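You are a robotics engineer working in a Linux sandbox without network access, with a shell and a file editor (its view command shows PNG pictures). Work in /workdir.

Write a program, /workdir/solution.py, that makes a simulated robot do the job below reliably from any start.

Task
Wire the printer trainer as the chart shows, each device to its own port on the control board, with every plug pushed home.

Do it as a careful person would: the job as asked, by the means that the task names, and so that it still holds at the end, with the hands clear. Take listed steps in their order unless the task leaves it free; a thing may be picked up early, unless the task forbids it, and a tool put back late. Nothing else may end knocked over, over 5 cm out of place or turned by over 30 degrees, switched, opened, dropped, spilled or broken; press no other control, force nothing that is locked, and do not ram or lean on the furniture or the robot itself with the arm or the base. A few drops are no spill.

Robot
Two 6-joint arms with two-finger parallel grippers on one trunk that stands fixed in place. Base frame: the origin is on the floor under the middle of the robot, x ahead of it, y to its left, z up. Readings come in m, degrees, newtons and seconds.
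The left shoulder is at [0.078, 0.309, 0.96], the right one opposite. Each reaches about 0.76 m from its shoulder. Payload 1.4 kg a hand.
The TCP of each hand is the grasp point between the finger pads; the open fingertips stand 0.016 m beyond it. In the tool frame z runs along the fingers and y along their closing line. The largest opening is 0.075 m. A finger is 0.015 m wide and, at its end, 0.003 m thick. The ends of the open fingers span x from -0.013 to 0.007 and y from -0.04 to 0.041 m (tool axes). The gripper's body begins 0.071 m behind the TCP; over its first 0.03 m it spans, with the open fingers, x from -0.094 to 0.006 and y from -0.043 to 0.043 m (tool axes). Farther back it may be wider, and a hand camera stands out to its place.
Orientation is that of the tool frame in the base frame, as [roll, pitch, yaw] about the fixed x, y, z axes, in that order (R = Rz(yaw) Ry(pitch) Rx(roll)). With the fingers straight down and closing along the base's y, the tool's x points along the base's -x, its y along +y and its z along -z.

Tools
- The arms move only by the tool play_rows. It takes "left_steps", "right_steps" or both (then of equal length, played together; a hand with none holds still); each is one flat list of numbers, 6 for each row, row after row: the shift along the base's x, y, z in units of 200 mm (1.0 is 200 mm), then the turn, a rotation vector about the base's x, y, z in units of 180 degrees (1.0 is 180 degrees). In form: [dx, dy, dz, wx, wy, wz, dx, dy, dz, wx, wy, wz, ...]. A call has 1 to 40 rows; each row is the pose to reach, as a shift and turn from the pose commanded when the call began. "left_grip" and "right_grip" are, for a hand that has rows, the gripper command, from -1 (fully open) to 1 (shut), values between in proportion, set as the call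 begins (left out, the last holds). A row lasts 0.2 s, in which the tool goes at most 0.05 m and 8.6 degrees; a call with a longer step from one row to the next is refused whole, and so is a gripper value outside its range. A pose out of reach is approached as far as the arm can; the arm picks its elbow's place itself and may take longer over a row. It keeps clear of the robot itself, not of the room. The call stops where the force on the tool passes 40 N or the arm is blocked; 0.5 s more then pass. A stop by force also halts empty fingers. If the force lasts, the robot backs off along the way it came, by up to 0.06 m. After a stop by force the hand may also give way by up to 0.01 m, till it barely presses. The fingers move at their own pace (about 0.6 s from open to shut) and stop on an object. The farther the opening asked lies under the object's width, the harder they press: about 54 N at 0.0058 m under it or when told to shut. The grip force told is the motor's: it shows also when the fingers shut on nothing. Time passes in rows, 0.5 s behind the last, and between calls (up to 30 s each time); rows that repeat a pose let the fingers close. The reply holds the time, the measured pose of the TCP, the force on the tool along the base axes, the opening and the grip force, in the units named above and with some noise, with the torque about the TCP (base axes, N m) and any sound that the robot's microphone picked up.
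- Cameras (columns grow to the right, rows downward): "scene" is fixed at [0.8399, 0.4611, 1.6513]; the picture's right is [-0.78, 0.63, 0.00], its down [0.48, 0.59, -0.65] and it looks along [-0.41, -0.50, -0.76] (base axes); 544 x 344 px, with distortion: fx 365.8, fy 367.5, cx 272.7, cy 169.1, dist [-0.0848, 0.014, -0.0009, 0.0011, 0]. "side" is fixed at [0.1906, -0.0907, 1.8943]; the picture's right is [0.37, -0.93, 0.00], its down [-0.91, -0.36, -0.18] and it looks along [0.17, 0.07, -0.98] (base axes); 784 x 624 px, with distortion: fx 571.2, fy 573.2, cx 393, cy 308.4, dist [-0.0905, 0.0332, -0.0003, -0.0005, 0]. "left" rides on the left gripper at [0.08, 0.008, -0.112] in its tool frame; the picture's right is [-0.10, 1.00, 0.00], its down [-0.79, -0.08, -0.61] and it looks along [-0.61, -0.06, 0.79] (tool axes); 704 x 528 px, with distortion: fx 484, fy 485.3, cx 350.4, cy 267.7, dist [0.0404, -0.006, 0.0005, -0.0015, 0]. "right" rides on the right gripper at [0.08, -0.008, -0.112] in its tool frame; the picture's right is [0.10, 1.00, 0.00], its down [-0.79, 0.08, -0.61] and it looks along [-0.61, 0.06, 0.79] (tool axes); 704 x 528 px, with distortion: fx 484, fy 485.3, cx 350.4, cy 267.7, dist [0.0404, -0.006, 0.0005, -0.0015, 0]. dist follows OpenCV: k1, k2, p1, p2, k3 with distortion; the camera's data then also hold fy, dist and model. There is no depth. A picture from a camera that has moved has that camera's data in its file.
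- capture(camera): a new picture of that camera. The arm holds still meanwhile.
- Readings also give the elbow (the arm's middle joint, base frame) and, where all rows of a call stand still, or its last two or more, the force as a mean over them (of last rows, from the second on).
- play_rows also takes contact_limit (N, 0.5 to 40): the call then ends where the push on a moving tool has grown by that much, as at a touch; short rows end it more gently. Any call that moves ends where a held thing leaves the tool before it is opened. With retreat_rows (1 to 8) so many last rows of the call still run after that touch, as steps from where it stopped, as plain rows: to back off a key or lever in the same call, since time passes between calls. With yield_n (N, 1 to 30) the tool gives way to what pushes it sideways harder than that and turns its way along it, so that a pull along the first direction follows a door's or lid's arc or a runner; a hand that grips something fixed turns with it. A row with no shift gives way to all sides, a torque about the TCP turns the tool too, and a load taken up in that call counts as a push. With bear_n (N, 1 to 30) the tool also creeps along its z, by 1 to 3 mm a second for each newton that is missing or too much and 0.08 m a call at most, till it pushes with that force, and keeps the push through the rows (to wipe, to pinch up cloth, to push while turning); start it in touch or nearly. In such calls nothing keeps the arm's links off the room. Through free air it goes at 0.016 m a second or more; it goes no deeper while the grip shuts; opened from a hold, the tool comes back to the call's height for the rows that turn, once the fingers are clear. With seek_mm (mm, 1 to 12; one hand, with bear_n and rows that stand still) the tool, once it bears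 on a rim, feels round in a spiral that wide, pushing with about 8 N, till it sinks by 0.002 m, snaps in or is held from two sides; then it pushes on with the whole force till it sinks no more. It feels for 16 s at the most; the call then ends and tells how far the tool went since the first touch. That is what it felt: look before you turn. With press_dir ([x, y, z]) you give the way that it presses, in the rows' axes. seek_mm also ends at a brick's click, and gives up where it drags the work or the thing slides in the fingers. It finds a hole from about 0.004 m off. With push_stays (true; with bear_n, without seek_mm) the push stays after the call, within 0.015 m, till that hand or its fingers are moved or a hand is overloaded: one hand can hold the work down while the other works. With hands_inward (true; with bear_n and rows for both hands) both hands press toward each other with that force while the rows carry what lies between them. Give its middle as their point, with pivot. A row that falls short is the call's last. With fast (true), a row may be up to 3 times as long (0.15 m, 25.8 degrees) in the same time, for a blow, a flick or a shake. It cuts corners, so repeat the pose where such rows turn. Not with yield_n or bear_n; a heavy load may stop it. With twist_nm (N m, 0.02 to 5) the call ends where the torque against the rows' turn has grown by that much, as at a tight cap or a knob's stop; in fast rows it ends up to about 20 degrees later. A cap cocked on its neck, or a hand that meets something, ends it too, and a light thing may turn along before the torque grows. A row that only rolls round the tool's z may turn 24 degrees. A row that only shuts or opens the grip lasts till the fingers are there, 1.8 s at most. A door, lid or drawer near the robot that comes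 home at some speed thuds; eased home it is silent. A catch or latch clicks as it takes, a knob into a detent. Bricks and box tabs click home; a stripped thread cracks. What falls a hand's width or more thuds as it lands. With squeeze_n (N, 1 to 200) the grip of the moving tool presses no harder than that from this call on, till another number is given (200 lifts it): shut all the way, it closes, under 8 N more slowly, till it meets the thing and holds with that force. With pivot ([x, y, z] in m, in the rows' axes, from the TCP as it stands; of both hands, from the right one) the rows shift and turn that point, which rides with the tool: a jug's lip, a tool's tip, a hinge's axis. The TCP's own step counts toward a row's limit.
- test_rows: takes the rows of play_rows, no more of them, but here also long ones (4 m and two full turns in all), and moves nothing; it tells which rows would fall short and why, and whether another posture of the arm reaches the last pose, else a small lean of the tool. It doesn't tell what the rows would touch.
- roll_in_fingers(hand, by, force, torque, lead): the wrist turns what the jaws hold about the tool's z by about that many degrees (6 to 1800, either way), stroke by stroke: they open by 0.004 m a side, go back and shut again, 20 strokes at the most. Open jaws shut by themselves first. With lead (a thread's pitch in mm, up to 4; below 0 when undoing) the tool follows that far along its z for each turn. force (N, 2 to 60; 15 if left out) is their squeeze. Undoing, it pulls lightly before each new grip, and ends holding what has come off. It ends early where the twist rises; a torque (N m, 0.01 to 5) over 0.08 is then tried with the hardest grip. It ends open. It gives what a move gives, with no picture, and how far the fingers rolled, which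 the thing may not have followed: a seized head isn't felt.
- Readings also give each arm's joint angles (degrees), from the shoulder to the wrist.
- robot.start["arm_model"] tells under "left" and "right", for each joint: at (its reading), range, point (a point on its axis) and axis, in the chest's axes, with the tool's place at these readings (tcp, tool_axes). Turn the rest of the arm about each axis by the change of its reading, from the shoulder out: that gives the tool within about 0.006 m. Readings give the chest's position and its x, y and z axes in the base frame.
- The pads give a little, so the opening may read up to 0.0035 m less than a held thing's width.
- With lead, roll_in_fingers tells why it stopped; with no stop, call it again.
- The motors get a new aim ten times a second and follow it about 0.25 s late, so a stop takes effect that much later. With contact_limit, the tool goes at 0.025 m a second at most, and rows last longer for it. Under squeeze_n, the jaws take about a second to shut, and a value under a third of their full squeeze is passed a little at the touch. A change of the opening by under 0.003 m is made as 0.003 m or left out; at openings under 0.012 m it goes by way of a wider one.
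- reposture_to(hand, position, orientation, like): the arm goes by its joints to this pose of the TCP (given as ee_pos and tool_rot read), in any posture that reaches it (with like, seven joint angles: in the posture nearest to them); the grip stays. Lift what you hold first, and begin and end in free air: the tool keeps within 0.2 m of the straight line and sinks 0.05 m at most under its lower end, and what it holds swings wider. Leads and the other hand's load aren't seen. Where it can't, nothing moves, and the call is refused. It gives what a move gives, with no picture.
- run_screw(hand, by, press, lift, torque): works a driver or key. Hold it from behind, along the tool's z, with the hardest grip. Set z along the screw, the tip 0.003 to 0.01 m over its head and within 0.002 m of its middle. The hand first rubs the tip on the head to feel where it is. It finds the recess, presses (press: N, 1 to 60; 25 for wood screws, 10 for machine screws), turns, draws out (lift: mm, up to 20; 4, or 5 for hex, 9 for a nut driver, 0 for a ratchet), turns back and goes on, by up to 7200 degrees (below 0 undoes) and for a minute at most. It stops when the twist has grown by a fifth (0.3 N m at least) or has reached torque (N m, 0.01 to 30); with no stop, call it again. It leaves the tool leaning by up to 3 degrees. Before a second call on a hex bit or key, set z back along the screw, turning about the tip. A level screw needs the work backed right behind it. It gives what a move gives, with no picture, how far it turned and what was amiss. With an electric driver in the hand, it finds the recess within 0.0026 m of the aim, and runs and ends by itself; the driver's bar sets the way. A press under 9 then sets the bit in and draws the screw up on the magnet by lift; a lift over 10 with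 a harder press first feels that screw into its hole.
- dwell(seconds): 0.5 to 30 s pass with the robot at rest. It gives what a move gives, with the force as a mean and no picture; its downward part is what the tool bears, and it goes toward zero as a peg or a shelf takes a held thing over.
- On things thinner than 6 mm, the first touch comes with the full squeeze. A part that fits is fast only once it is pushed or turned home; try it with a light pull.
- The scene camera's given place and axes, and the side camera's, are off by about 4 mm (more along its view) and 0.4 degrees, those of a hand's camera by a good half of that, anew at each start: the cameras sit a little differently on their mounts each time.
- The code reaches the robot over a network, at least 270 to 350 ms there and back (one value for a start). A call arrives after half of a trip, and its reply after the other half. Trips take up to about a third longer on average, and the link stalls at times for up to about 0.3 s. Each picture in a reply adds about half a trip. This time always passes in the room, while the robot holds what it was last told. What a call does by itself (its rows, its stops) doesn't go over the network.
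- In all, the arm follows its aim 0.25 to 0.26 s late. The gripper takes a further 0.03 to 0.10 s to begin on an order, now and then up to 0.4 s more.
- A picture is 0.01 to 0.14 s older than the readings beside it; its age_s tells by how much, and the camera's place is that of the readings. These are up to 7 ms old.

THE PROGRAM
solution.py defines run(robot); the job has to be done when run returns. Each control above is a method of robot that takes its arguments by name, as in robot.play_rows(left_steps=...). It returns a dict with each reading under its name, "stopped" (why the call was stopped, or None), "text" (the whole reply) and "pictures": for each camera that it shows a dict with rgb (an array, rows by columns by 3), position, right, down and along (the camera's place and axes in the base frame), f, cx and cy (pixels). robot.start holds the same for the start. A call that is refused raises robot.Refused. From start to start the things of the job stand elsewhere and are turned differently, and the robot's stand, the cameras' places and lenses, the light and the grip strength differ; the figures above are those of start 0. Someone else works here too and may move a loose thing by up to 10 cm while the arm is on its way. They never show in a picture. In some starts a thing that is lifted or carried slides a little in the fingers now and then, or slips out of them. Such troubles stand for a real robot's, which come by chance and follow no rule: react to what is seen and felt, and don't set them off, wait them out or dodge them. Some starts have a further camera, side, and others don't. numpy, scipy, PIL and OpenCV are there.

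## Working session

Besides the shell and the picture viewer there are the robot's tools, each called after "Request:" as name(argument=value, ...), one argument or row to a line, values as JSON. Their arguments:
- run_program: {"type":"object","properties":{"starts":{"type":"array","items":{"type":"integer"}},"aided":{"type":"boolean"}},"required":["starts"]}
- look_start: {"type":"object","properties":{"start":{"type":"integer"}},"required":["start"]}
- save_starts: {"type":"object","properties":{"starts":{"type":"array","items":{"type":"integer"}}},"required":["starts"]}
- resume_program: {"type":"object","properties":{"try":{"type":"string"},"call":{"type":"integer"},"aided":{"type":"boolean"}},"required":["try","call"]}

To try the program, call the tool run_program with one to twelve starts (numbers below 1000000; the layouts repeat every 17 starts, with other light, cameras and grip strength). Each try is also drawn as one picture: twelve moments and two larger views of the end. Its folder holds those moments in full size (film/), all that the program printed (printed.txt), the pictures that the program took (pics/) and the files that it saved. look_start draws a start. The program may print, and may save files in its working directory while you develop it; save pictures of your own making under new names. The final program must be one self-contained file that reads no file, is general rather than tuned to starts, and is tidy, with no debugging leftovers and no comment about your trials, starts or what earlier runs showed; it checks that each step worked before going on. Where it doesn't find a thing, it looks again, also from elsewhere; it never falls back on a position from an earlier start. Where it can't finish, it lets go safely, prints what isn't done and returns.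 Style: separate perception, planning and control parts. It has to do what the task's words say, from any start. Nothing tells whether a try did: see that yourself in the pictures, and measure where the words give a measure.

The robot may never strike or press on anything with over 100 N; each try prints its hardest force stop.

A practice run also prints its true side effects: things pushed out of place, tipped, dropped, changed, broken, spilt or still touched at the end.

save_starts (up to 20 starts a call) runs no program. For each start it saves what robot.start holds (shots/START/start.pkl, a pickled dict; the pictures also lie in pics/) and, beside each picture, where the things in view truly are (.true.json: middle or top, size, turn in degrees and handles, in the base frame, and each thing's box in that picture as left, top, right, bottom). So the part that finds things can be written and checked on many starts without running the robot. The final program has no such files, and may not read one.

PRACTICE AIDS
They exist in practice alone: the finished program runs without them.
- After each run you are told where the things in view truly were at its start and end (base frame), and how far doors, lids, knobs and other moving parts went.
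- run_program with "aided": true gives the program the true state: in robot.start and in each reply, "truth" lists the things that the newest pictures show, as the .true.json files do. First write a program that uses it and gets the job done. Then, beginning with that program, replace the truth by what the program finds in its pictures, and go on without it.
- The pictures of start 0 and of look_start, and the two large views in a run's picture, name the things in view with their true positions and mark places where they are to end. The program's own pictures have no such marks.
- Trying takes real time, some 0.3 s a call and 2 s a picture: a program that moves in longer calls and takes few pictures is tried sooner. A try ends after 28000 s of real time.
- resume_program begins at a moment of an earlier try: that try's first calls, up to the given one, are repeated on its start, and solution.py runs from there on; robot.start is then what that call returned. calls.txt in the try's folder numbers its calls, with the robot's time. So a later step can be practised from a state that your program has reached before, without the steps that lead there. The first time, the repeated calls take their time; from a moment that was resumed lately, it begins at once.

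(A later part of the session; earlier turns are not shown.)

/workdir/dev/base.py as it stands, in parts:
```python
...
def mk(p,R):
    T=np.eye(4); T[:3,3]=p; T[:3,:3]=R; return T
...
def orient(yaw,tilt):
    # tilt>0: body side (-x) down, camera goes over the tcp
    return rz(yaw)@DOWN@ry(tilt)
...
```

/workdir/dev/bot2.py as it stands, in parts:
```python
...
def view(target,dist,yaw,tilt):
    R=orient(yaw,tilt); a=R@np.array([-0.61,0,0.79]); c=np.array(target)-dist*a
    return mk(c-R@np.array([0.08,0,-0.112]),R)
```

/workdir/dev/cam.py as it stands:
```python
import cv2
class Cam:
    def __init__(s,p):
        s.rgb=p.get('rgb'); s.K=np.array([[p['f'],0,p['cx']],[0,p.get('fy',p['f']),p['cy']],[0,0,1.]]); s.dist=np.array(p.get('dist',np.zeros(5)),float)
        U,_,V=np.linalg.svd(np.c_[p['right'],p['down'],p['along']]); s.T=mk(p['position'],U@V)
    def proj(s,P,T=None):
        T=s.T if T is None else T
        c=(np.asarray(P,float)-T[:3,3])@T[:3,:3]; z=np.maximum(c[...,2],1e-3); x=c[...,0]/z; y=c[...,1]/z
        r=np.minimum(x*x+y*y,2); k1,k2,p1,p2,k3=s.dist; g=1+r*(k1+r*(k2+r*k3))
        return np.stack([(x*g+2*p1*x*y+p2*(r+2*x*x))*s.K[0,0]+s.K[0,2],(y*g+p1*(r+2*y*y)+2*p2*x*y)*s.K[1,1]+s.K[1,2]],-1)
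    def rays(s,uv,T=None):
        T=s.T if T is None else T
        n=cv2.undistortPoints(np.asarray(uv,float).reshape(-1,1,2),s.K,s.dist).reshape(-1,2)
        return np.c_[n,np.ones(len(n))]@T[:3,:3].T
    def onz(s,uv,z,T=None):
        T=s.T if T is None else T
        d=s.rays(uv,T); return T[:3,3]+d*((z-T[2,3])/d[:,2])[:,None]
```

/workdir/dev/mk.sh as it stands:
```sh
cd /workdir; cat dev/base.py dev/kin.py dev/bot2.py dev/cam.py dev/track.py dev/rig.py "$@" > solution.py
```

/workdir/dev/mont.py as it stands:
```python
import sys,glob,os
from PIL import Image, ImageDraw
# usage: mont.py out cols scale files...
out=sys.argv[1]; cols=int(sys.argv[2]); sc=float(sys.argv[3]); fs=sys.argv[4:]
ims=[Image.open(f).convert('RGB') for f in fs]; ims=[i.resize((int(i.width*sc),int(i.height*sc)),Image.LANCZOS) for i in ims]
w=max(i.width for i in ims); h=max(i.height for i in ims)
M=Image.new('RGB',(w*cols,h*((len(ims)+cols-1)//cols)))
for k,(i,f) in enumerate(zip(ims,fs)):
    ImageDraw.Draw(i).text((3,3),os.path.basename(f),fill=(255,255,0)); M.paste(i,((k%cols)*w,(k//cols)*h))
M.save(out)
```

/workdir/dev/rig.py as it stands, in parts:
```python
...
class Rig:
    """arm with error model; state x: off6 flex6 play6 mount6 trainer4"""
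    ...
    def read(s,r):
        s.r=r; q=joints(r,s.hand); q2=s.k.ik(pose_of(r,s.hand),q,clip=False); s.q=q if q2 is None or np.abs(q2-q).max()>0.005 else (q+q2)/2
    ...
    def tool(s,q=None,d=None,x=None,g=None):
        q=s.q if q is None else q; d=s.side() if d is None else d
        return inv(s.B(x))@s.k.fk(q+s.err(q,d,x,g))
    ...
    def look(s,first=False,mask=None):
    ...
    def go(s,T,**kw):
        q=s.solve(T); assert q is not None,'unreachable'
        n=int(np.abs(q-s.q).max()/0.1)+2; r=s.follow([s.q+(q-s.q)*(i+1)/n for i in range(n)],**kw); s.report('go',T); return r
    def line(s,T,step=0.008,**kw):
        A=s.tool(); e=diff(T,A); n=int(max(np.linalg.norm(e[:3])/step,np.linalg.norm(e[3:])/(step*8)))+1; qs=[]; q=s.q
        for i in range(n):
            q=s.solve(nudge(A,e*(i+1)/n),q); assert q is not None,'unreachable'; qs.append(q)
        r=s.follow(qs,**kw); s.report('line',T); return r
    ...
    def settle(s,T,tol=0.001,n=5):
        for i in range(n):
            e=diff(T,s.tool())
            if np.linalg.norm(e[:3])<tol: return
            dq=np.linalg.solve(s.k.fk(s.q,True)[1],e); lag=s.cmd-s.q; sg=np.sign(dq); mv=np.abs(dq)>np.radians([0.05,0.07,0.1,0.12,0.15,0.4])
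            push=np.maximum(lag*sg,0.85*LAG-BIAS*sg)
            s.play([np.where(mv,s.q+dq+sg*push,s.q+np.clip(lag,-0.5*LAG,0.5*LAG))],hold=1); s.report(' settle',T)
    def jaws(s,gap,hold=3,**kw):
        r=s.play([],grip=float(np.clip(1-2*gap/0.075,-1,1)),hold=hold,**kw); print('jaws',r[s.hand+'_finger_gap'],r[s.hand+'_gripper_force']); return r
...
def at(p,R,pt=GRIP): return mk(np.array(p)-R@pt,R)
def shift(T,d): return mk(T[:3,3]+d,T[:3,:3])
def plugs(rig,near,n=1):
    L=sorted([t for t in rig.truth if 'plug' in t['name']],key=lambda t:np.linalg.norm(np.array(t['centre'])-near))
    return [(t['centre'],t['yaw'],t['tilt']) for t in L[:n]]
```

Request:
run_program(
  starts=[0],
  aided=true,
)

```text
start 0: the program crashed; ended at 27 s after 11 calls; force stops 0; side effects: none; picture: runs/006_start0/film.png
truly, at the start (base frame, m): black lead middle [0.337, 0.077, 0.743]; black plug middle [0.322, -0.02, 0.746], turned -177.0 degrees; black plug middle [0.362, -0.018, 0.746], turned -177.0 degrees; black lead middle [0.347, -0.504, 0.743]; black plug middle [0.368, -0.407, 0.746], turned -23.0 degrees; black plug middle [0.405, -0.423, 0.746], turned -23.0 degrees; black lead middle [0.469, 0.168, 0.743]; black plug middle [0.435, 0.076, 0.746], turned 171.0 degrees; black plug middle [0.474, 0.069, 0.746], turned 171.0 degrees; black lead middle [0.491, -0.567, 0.744]; black plug middle [0.472, -0.47, 0.746], turned 0.0 degrees; black plug middle [0.512, -0.47, 0.746], turned 0.0 degrees; yellow lead middle [0.568, 0.162, 0.743]; yellow plug middle [0.515, 0.079, 0.746], turned 159.0 degrees; yellow plug middle [0.552, 0.065, 0.746], turned 159.0 degrees; blue lead middle [0.535, -0.504, 0.743]
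truly, at the end (base frame, m): black lead middle [0.337, 0.077, 0.743]; black plug middle [0.322, -0.02, 0.746], turned -177.0 degrees; black plug middle [0.362, -0.018, 0.746], turned -177.0 degrees; black lead middle [0.347, -0.504, 0.743]; black plug middle [0.368, -0.407, 0.746], turned -23.0 degrees; black plug middle [0.405, -0.423, 0.746], turned -23.0 degrees; black lead middle [0.469, 0.168, 0.743]; black plug middle [0.435, 0.076, 0.746], turned 171.0 degrees; black plug middle [0.474, 0.069, 0.746], turned 171.0 degrees; black lead middle [0.491, -0.567, 0.744]; black plug middle [0.472, -0.47, 0.746], turned 0.0 degrees; black plug middle [0.512, -0.47, 0.746], turned 0.0 degrees; yellow lead middle [0.568, 0.162, 0.743]; yellow plug middle [0.515, 0.079, 0.746], turned 159.0 degrees; yellow plug middle [0.552, 0.065, 0.746], turned 159.0 degrees; blue lead middle [0.535, -0.504, 0.743]
Traceback (most recent call last):
  File "solution.py", line 302, in run
    a.go(shift(T,[0,0,0.05])); a.look(); a.jaws(0.032)
    ~~~~^^^^^^^^^^^^^^^^^^^^^
  File "solution.py", line 269, in go
    q=s.solve(T); assert q is not None,'unreachable'
                         ^^^^^^^^^^^^^
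AssertionError: unreachable
```

```bash
cd /workdir; R=$(ls -d runs/* | tail -1); cut -c1-170 $R/out.txt; python3 dev/mont.py /tmp/a.png 3 0.7 $(ls $R/pics/*.png | grep -v 000_ | tail -9)
```

```text
go t 2.2 err [-0.8  2.9  0.7] [ 0.2 -0.1  0.3] F [3.1, -1.4, 0.5] gap 0.0749 0.1 lag [-0.  -1.1  0.7 -0.9  0.3  0.6]
go t 5.3 err [-2.3  2.6 -0.1] [0.6 0.6 0. ] F [-5.7, -2.3, -0.8] gap 0.0749 0.1 lag [ 0.1  1.1 -0.9 -1.   0.8  0.6]
look good 308 innov mm [ 2.  -5.2 -1.3] deg [-2.82 -0.39  4.14]
go t 11.2 err [-0.7  0.2  0.2] [-0.1  0.2 -0.2] F [-7.1, 2.1, 0.7] gap 0.0749 0.1 lag [-0.2  1.2 -0.9 -0.9 -0.9 -1. ]
look good 366 innov mm [0.2 7.3 1.5] deg [0.27 0.03 0.02]
go t 17.4 err [ 1.2 -1.9  1.2] [-0.3 -0.  -0.1] F [5.5, 1.3, -0.8] gap 0.0749 0.0 lag [ 0.3 -1.5  1.2 -1.1  0.7  0.9]
look good 299 innov mm [ 1.8  0.4 -0.7] deg [-0.16 -0.14  0.06]
go t 22.4 err [-1.6  2.2  0.5] [-0.   0.1  0.4] F [-7.3, -1.8, -0.8] gap 0.0749 0.0 lag [-0.4  1.4 -1.1  0.6  1.   0.8]
look good 250 innov mm [-1.1 -0.4  0.3] deg [ 0.2  -0.12 -0.1 ]
go t 26.0 err [-0.8 -1.2  0.3] [-0.4 -0.2  0.1] F [-7.3, 1.8, 0.3] gap 0.0749 0.0 lag [-0.1  1.6 -1.2  0.8 -1.2 -0.6]
look good 196 innov mm [0.5 0.1 0.2] deg [ 0.1  -0.14 -0.11]
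```

View /tmp/a.png

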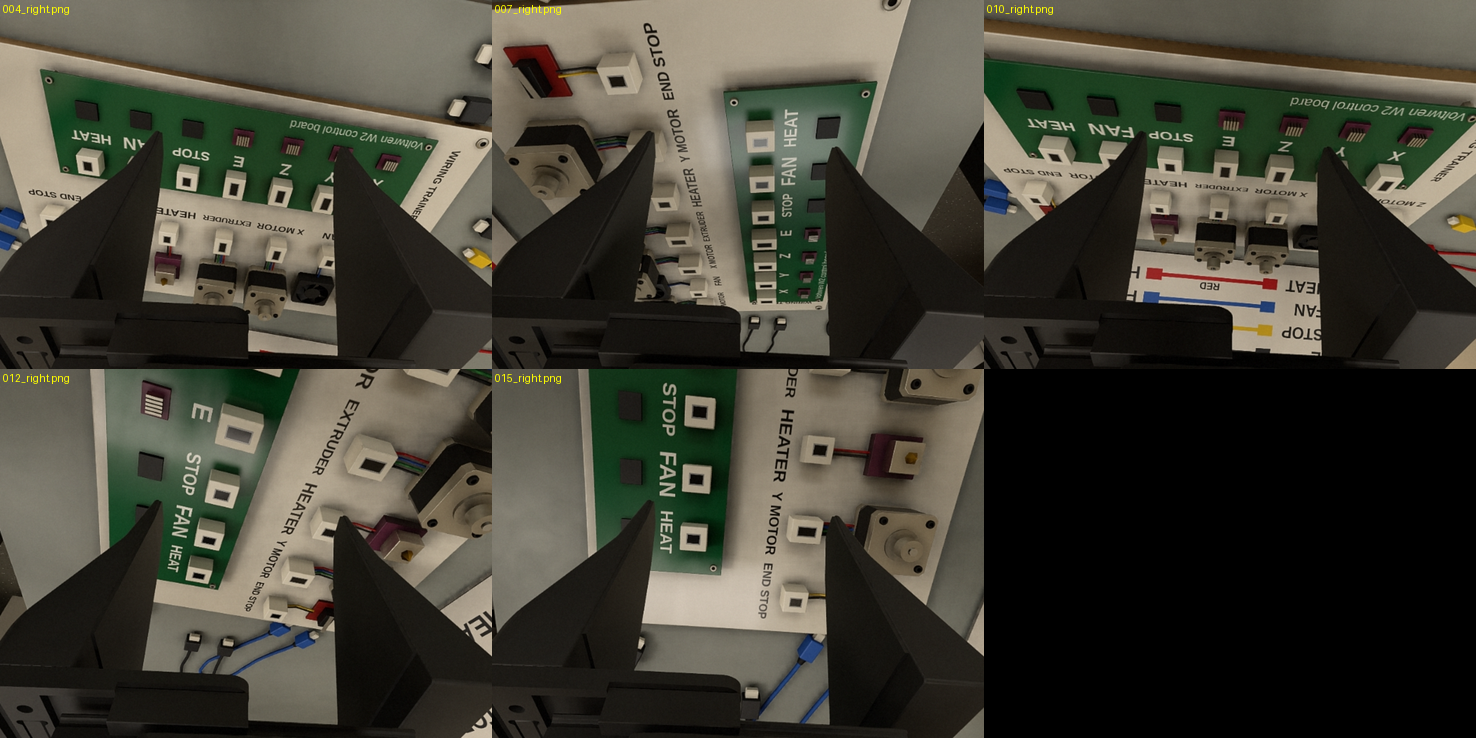

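```bash
cd /workdir; cat > dev/e5.py <<'E'
import sys
def run(robot):
    sys.stdout=open('out.txt','w',buffering=1)
    B=mk([0.51,-0.19,0.74],np.eye(3)); a=Rig(robot,'right',robot.start,B)
    try:
        a.go(shift(a.tool(),[0.05,0.1,-0.04]))
        for t,d,yaw,tilt in [((-0.05,0,0.025),0.3,0,0),((-0.03,-0.08,0.025),0.26,80,-10),((-0.03,-0.1,0.025),0.26,-80,-10),((-0.03,-0.13,0.025),0.25,-90,20)]:
            a.go(view(t,d,yaw,tilt),hold=3); a.look(True)
        R=orient(-90,15); p=np.array([0.472,-0.474,0.7475])-B[:3,3]; T=at(p,R)
        a.go(shift(T,[0,0,0.05])); a.look(); a.jaws(0.032)
        a.line(shift(T,[0,0,0.018])); a.settle(shift(T,[0,0,0.018])); a.look()
        a.line(shift(T,[0,0,0.002]),step=0.004); a.settle(shift(T,[0,0,0.002]),0.0015); a.look()
        a.jaws(0,hold=8,squeeze_n=6); a.look()
        a.line(shift(T,[0,0,0.05])); a.look(); print(plugs(a,p+B[:3,3],3)); robot.capture(camera='side')
        R=orient(-90,-35); W=np.array([-0.07,-0.2,0])
        a.line(at(W+[0,-0.03,0.04],R),step=0.02); a.look()
        a.line(at(W+[0,-0.025,0.022],R)); a.settle(at(W+[0,-0.025,0.022],R)); a.look(); print(plugs(a,W+B[:3,3]))
        for dy,z in ((-0.014,0.023),(-0.008,0.025),(-0.003,0.026),(0.001,0.026)):
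            a.line(at(W+[0,dy,z],R),step=0.002); a.look(); print(plugs(a,W+B[:3,3]))
        a.line(at(W+[0,-0.008,0.03],R)); a.jaws(0,squeeze_n=200); a.line(at(W+[0,-0.01,0.06],R)); a.look(); print(plugs(a,W+B[:3,3],3)); robot.capture(camera='side')
    finally:
        pickle.dump(a.log,open('log.pkl','wb')); a.robot=None; a.log=[]; pickle.dump(dict(x=a.x,P=a.P,cmd=a.cmd),open('state.pkl','wb'))
E
sh dev/mk.sh dev/e5.py
```

```text
(no output)
```

Request:
run_program(
  starts=[0],
  aided=true,
)

```text
start 0: the program crashed; ended at 28 s after 11 calls; force stops 0; side effects: none; picture: runs/007_start0/film.png
truly, at the start (base frame, m): black lead middle [0.337, 0.077, 0.743]; black plug middle [0.322, -0.02, 0.746], turned -177.0 degrees; black plug middle [0.362, -0.018, 0.746], turned -177.0 degrees; black lead middle [0.347, -0.504, 0.743]; black plug middle [0.368, -0.407, 0.746], turned -23.0 degrees; black plug middle [0.405, -0.423, 0.746], turned -23.0 degrees; black lead middle [0.469, 0.168, 0.743]; black plug middle [0.435, 0.076, 0.746], turned 171.0 degrees; black plug middle [0.474, 0.069, 0.746], turned 171.0 degrees; black lead middle [0.491, -0.567, 0.744]; black plug middle [0.472, -0.47, 0.746], turned 0.0 degrees; black plug middle [0.512, -0.47, 0.746], turned 0.0 degrees; yellow lead middle [0.568, 0.162, 0.743]; yellow plug middle [0.515, 0.079, 0.746], turned 159.0 degrees; yellow plug middle [0.552, 0.065, 0.746], turned 159.0 degrees; blue lead middle [0.535, -0.504, 0.743]
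truly, at the end (base frame, m): black lead middle [0.337, 0.077, 0.743]; black plug middle [0.322, -0.02, 0.746], turned -177.0 degrees; black plug middle [0.362, -0.018, 0.746], turned -177.0 degrees; black lead middle [0.347, -0.504, 0.743]; black plug middle [0.368, -0.407, 0.746], turned -23.0 degrees; black plug middle [0.405, -0.423, 0.746], turned -23.0 degrees; black lead middle [0.469, 0.168, 0.743]; black plug middle [0.435, 0.076, 0.746], turned 171.0 degrees; black plug middle [0.474, 0.069, 0.746], turned 171.0 degrees; black lead middle [0.491, -0.567, 0.744]; black plug middle [0.472, -0.47, 0.746], turned 0.0 degrees; black plug middle [0.512, -0.47, 0.746], turned 0.0 degrees; yellow lead middle [0.568, 0.162, 0.743]; yellow plug middle [0.515, 0.079, 0.746], turned 159.0 degrees; yellow plug middle [0.552, 0.065, 0.746], turned 159.0 degrees; blue lead middle [0.535, -0.504, 0.743]
Traceback (most recent call last):
  File "solution.py", line 302, in run
    a.go(shift(T,[0,0,0.05])); a.look(); a.jaws(0.032)
                               ~~~~~~^^
  File "solution.py", line 235, in look
    T,idx,e,n,r0=refine(cam,T,P,N,kind,m,rads=(8,6,4,3))
                 ~~~~~~^^^^^^^^^^^^^^^^^^^^^^^^^^^^^^^^^
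  File "solution.py", line 181, in refine
    uv,n,ok=geom(cam,T,P,N,kind); idx=np.flatnonzero(ok); q,f=find_edges(g,uv[idx],n[idx],rad,mask); idx=idx[f]; q=q[f]
                                                              ~~~~~~~~~~^^^^^^^^^^^^^^^^^^^^^^^^^^^
  File "solution.py", line 171, in find_edges
    prof=sum(cv2.remap(g,*(np.moveaxis(pts+k*tg,-1,0).astype(np.float32)),cv2.INTER_LINEAR,borderMode=cv2.BORDER_REPLICATE) for k in (-1,0,1))/3
         ~~~^^^^^^^^^^^^^^^^^^^^^^^^^^^^^^^^^^^^^^^^^^^^^^^^^^^^^^^^^^^^^^^^^^^^^^^^^^^^^^^^^^^^^^^^^^^^^^^^^^^^^^^^^^^^^^^^^^^^^^^^^^^^^^^^^^
  File "solution.py", line 171, in <genexpr>
    prof=sum(cv2.remap(g,*(np.moveaxis(pts+k*tg,-1,0).astype(np.float32)),cv2.INTER_LINEAR,borderMode=cv2.BORDER_REPLICATE) for k in (-1,0,1))/3
             ~~~~~~~~~^^^^^^^^^^^^^^^^^^^^^^^^^^^^^^^^^^^^^^^^^^^^^^^^^^^^^^^^^^^^^^^^^^^^^^^^^^^^^^^^^^^^^^^^^^^^^^^^^^^^^
cv2.error: OpenCV(4.12.0) /io/opencv/modules/imgproc/src/imgwarp.cpp:1703: error: (-215:Assertion failed) !_map1.empty() in function 'remap'
```

```bash
cd /workdir; R=$(ls -d runs/* | tail -1); tail -n +9 $R/out.txt | cut -c1-150; python3 dev/mont.py /tmp/a.png 4 0.6 $(ls $R/pics/*.png | grep -v 000_ | tail -12)
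```

```text
look good 205 innov mm [-0.2  1.8  0.3] deg [ 0.11 -0.39 -0.06]
go t 27.0 err [-0.8 -2.4  1.4] [-0.4  0.1 -0.3] F [-9.0, 5.9, 0.8] gap 0.0749 0.0 lag [-0.   1.4 -0.8  0.4  0.7 -0.9]
```

View /tmp/a.png

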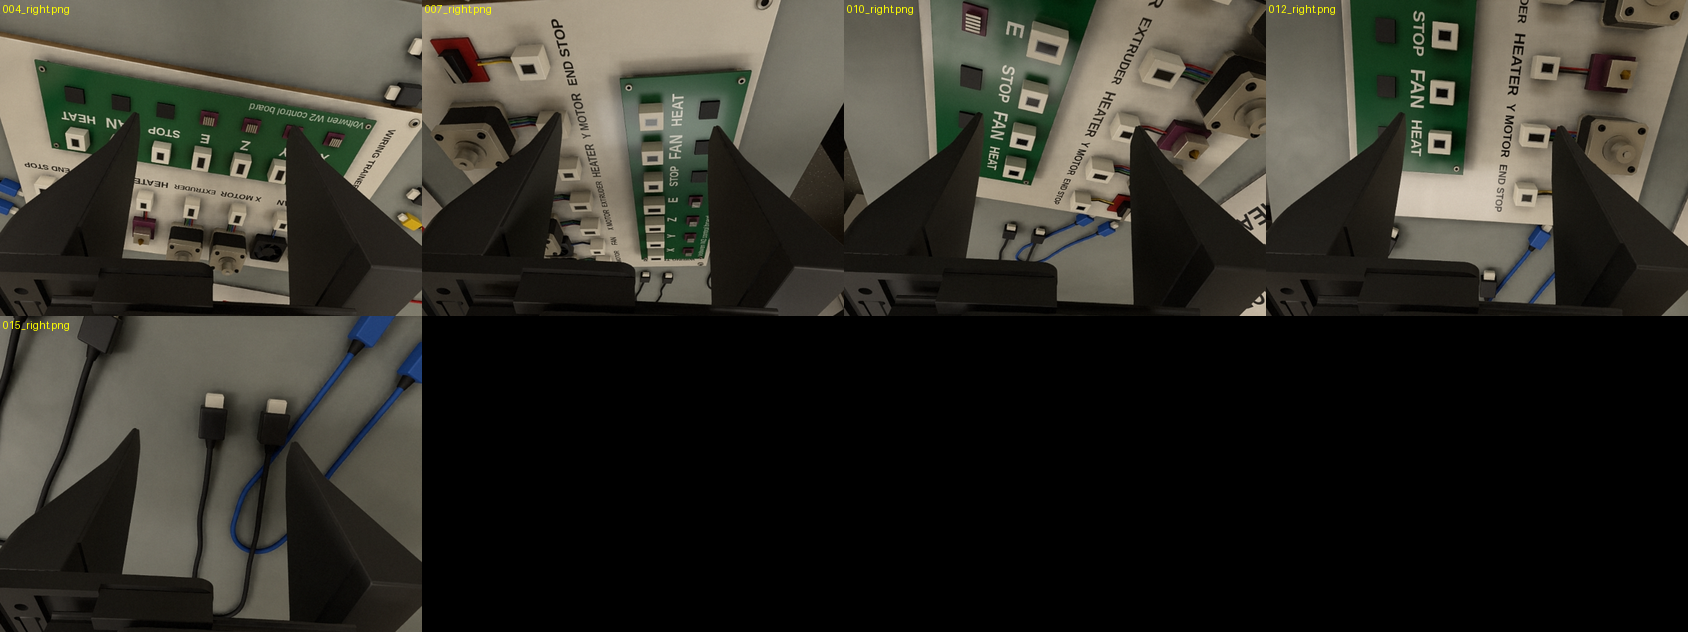

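```bash
cd /workdir; python3 - <<'E'
s=open('dev/track.py').read()
s=s.replace("idx=np.flatnonzero(ok); q,f=","idx=np.flatnonzero(ok)\n        if len(idx)<20: return T,idx,uv[idx],n[idx],np.full(len(idx),9.)\n        q,f=")
open('dev/track.py','w').write(s)
E
sh dev/mk.sh dev/e5.py
```

```text
(no output)
```

Request:
run_program(
  starts=[0],
  aided=true,
)

```text
start 0: the program ran to its end; ended at 86 s after 50 calls; force stops 0; side effects: lead e a is still touched; picture: runs/008_start0/film.png
truly, at the start (base frame, m): black lead middle [0.337, 0.077, 0.743]; black plug middle [0.322, -0.02, 0.746], turned -177.0 degrees; black plug middle [0.362, -0.018, 0.746], turned -177.0 degrees; black lead middle [0.347, -0.504, 0.743]; black plug middle [0.368, -0.407, 0.746], turned -23.0 degrees; black plug middle [0.405, -0.423, 0.746], turned -23.0 degrees; black lead middle [0.469, 0.168, 0.743]; black plug middle [0.435, 0.076, 0.746], turned 171.0 degrees; black plug middle [0.474, 0.069, 0.746], turned 171.0 degrees; black lead middle [0.491, -0.567, 0.744]; black plug middle [0.472, -0.47, 0.746], turned 0.0 degrees; black plug middle [0.512, -0.47, 0.746], turned 0.0 degrees; yellow lead middle [0.568, 0.162, 0.743]; yellow plug middle [0.515, 0.079, 0.746], turned 159.0 degrees; yellow plug middle [0.552, 0.065, 0.746], turned 159.0 degrees; blue lead middle [0.535, -0.504, 0.743]
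truly, at the end (base frame, m): black lead middle [0.337, 0.077, 0.743]; black plug middle [0.322, -0.02, 0.746], turned -177.0 degrees; black plug middle [0.362, -0.018, 0.746], turned -177.0 degrees; black lead middle [0.347, -0.504, 0.743]; black plug middle [0.368, -0.407, 0.746], turned -23.0 degrees; black plug middle [0.405, -0.423, 0.746], turned -23.0 degrees; black lead middle [0.469, 0.168, 0.743]; black plug middle [0.435, 0.076, 0.746], turned 171.0 degrees; black plug middle [0.474, 0.069, 0.746], turned 171.0 degrees; black lead middle [0.452, -0.495, 0.804]; black plug middle [0.44, -0.398, 0.794], turned 1.0 degrees; black plug middle [0.529, -0.436, 0.749], turned -40.0 degrees; yellow lead middle [0.568, 0.162, 0.743]; yellow plug middle [0.515, 0.079, 0.746], turned 159.0 degrees; yellow plug middle [0.552, 0.065, 0.746], turned 159.0 degrees; blue lead middle [0.535, -0.504, 0.743]
```

```bash
cd /workdir; R=$(ls -d runs/* | tail -1); tail -n +10 $R/out.txt | grep -v 'good [0-9] ' | cut -c1-130; python3 dev/mont.py /tmp/a.png 4 0.6 $(ls $R/pics/*.png | grep -v 000_ | tail -12)
```

```text
go t 27.1 err [-0.6 -3.3  0.3] [-0.4 -0.  -0.6] F [-7.4, 4.6, 0.8] gap 0.0749 0.0 lag [ 0.   1.5 -1.1  0.9  0.8 -1. ]
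jaws 0.0323 0.1
line t 31.8 err [-0.6 -2.4  2.9] [-0.2 -0.1 -0.2] F [-0.1, -1.0, 2.5] gap 0.0323 0.1 lag [ 0.3  1.6  1.  -0.9 -0.9  0. ]
 settle t 33.0 err [-1.4  0.4 -1.9] [ 0.2  0.4 -0. ] F [-0.6, -0.1, 2.5] gap 0.0323 0.1 lag [ 0.4  1.3  1.  -1.1 -0.5 -0. ]
 settle t 34.4 err [-1.3  2.3 -2.1] [0.2 0.5 0.2] F [5.2, -4.1, -1.8] gap 0.0323 0.0 lag [ 0.1 -1.5  0.4 -0.4 -0.5 -0. ]
 settle t 35.7 err [ 0.3  1.5 -2.3] [-0.   0.1  0.2] F [1.9, -1.8, -2.4] gap 0.0323 0.0 lag [-0.2 -1.7 -0.8 -0.5 -0.5  0. ]
 settle t 37.0 err [ 0.2  1.2 -2.1] [-0.   0.1  0.2] F [0.1, 0.2, -2.2] gap 0.0323 0.1 lag [-0.4 -1.9 -0.4  0.5 -0.5  0. ]
 settle t 38.3 err [-0.5  1.2 -1.8] [0.1 0.3 0.1] F [2.9, 0.0, -3.4] gap 0.0323 0.1 lag [-0.5 -2.2 -0.4  0.5 -0.4  0. ]
line t 40.9 err [-1.8  0.9  0.1] [0.  0.3 0.1] F [-1.6, 1.2, 1.7] gap 0.0323 0.2 lag [-0.1  1.5  0.4 -0.7 -0.1  0.2]
 settle t 42.2 err [-1.6  1.  -0.6] [0.  0.3 0.1] F [-5.1, 3.2, 2.5] gap 0.032 0.1 lag [-0.2  1.6 -1.2 -0.4 -0.1  0.1]
 settle t 43.5 err [ 0.4  0.2 -0.3] [-0.   0.2  0.1] F [-8.8, 6.5, 3.1] gap 0.0323 0.3 lag [-0.2  1.3 -0.7 -0.8 -0.1  0.1]
jaws 0.0166 6.8
line t 51.2 err [-0.8  2.  -5.7] [0.4 0.7 0.2] F [-0.2, -0.8, -1.9] gap 0.0166 6.1 lag [ 0.1 -2.5 -0.5  0.4  0.   0. ]
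[([0.512, -0.47, 0.746], 0.0, 88), ([0.472, -0.468, 0.788], 0.0, 90), ([0.405, -0.423, 0.746], -23.0, 90)]
line t 56.2 err [-3.3  0.2 -2.2] [0.5 0.5 0. ] F [5.6, -1.2, -1.9] gap 0.0166 6.5 lag [ 0.3 -1.6  0.5 -0.7  1.5  1. ]
look good 23 innov mm [0. 0. 0.] deg [0. 0. 0.]
line t 58.8 err [-4.1 -1.9 -1.4] [ 0.4  0.8 -0.3] F [0.3, -0.6, 1.7] gap 0.0166 6.3 lag [ 0.6  1.1  0.7 -1.2  1.3  0.9]
 settle t 60.1 err [0.7 1.  0.1] [0.  0.2 0.2] F [-0.4, -0.9, -2.8] gap 0.0166 6.1 lag [ 0.4 -1.4 -0.4 -1.4  1.3  0.4]
 settle t 61.4 err [2.7 1.8 0.3] [-0.2 -0.3  0.5] F [5.5, -0.8, -2.5] gap 0.0166 6.6 lag [-0.2 -1.5  0.9 -1.1  0.3  0.4]
 settle t 62.7 err [-0.8  1.  -1.4] [-0.2  0.2  0.2] F [5.6, 0.4, -1.5] gap 0.0166 6.3 lag [-0.4 -1.6  0.7  0.6  0.3  0.4]
 settle t 64.0 err [-2.8  0.4 -0.3] [-0.   0.7  0.1] F [0.5, 0.6, -3.4] gap 0.0166 6.3 lag [-0.5 -1.6 -0.8  0.1 -0.9  0.3]
 settle t 65.5 err [-3.4  0.1 -0.8] [0.  0.8 0. ] F [-0.6, 0.2, -1.5] gap 0.0166 6.8 lag [-0.5 -0.8 -0.5 -1.2 -1.   0.3]
look good 55 innov mm [0. 0. 0.] deg [0. 0. 0.]
[([0.439, -0.414, 0.758], 0.0, 40)]
line t 68.6 err [-3.2 -1.8 -1.3] [ 0.   0.6 -0.3] F [0.6, -0.9, -2.1] gap 0.0166 6.0 lag [ 0.4 -1.6 -0.1  0.3  1.   0.8]
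look good 60 innov mm [0. 0. 0.] deg [0. 0. 0.]
[([0.438, -0.404, 0.758], -1.0, 40)]
line t 71.7 err [-3.4 -5.9 -1. ] [-0.9  0.7 -0.7] F [-0.7, -1.4, -3.7] gap 0.0166 6.4 lag [ 0.6 -1.9 -0.8  0.2  0.   0.6]
look good 54 innov mm [0. 0. 0.] deg [0. 0. 0.]
[([0.438, -0.403, 0.76], -1.0, 39)]
line t 74.7 err [-3.4 -9.7 -1.7] [-1.   0.4 -1.1] F [2.1, -4.2, -2.8] gap 0.0166 6.4 lag [ 1.1 -1.9 -0.1  0.6 -1.9  0.7]
look good 59 innov mm [0. 0. 0.] deg [0. 0. 0.]
[([0.438, -0.402, 0.761], -1.0, 38)]
line t 78.3 err [ -2.9 -12.7  -0.7] [-1.6  0.3 -1.3] F [2.9, -4.2, -3.5] gap 0.0166 6.5 lag [ 1.3 -1.8  0.1  0.8 -2.5  0.8]
look good 58 innov mm [0. 0. 0.] deg [0. 0. 0.]
[([0.438, -0.402, 0.762], -1.0, 36)]
line t 80.5 err [-2.  -3.6 -2.3] [-1.3  0.5 -0.3] F [2.6, -0.6, -3.0] gap 0.0166 6.5 lag [-0.1 -2.1  0.1  0.  -2.2 -0.9]
jaws 0.016 54.0
line t 84.4 err [-0.8  1.3 -1.6] [-0.1  0.2  0.2] F [-0.4, 1.0, -3.3] gap 0.016 54.3 lag [-0.3 -1.7 -1.1  0.8 -1.  -0.7]
look good 26 innov mm [0. 0. 0.] deg [0. 0. 0.]
[([0.405, -0.423, 0.746], -23.0, 90), ([0.44, -0.398, 0.794], 1.0, 37), ([0.368, -0.407, 0.746], -23.0, 90)]
```

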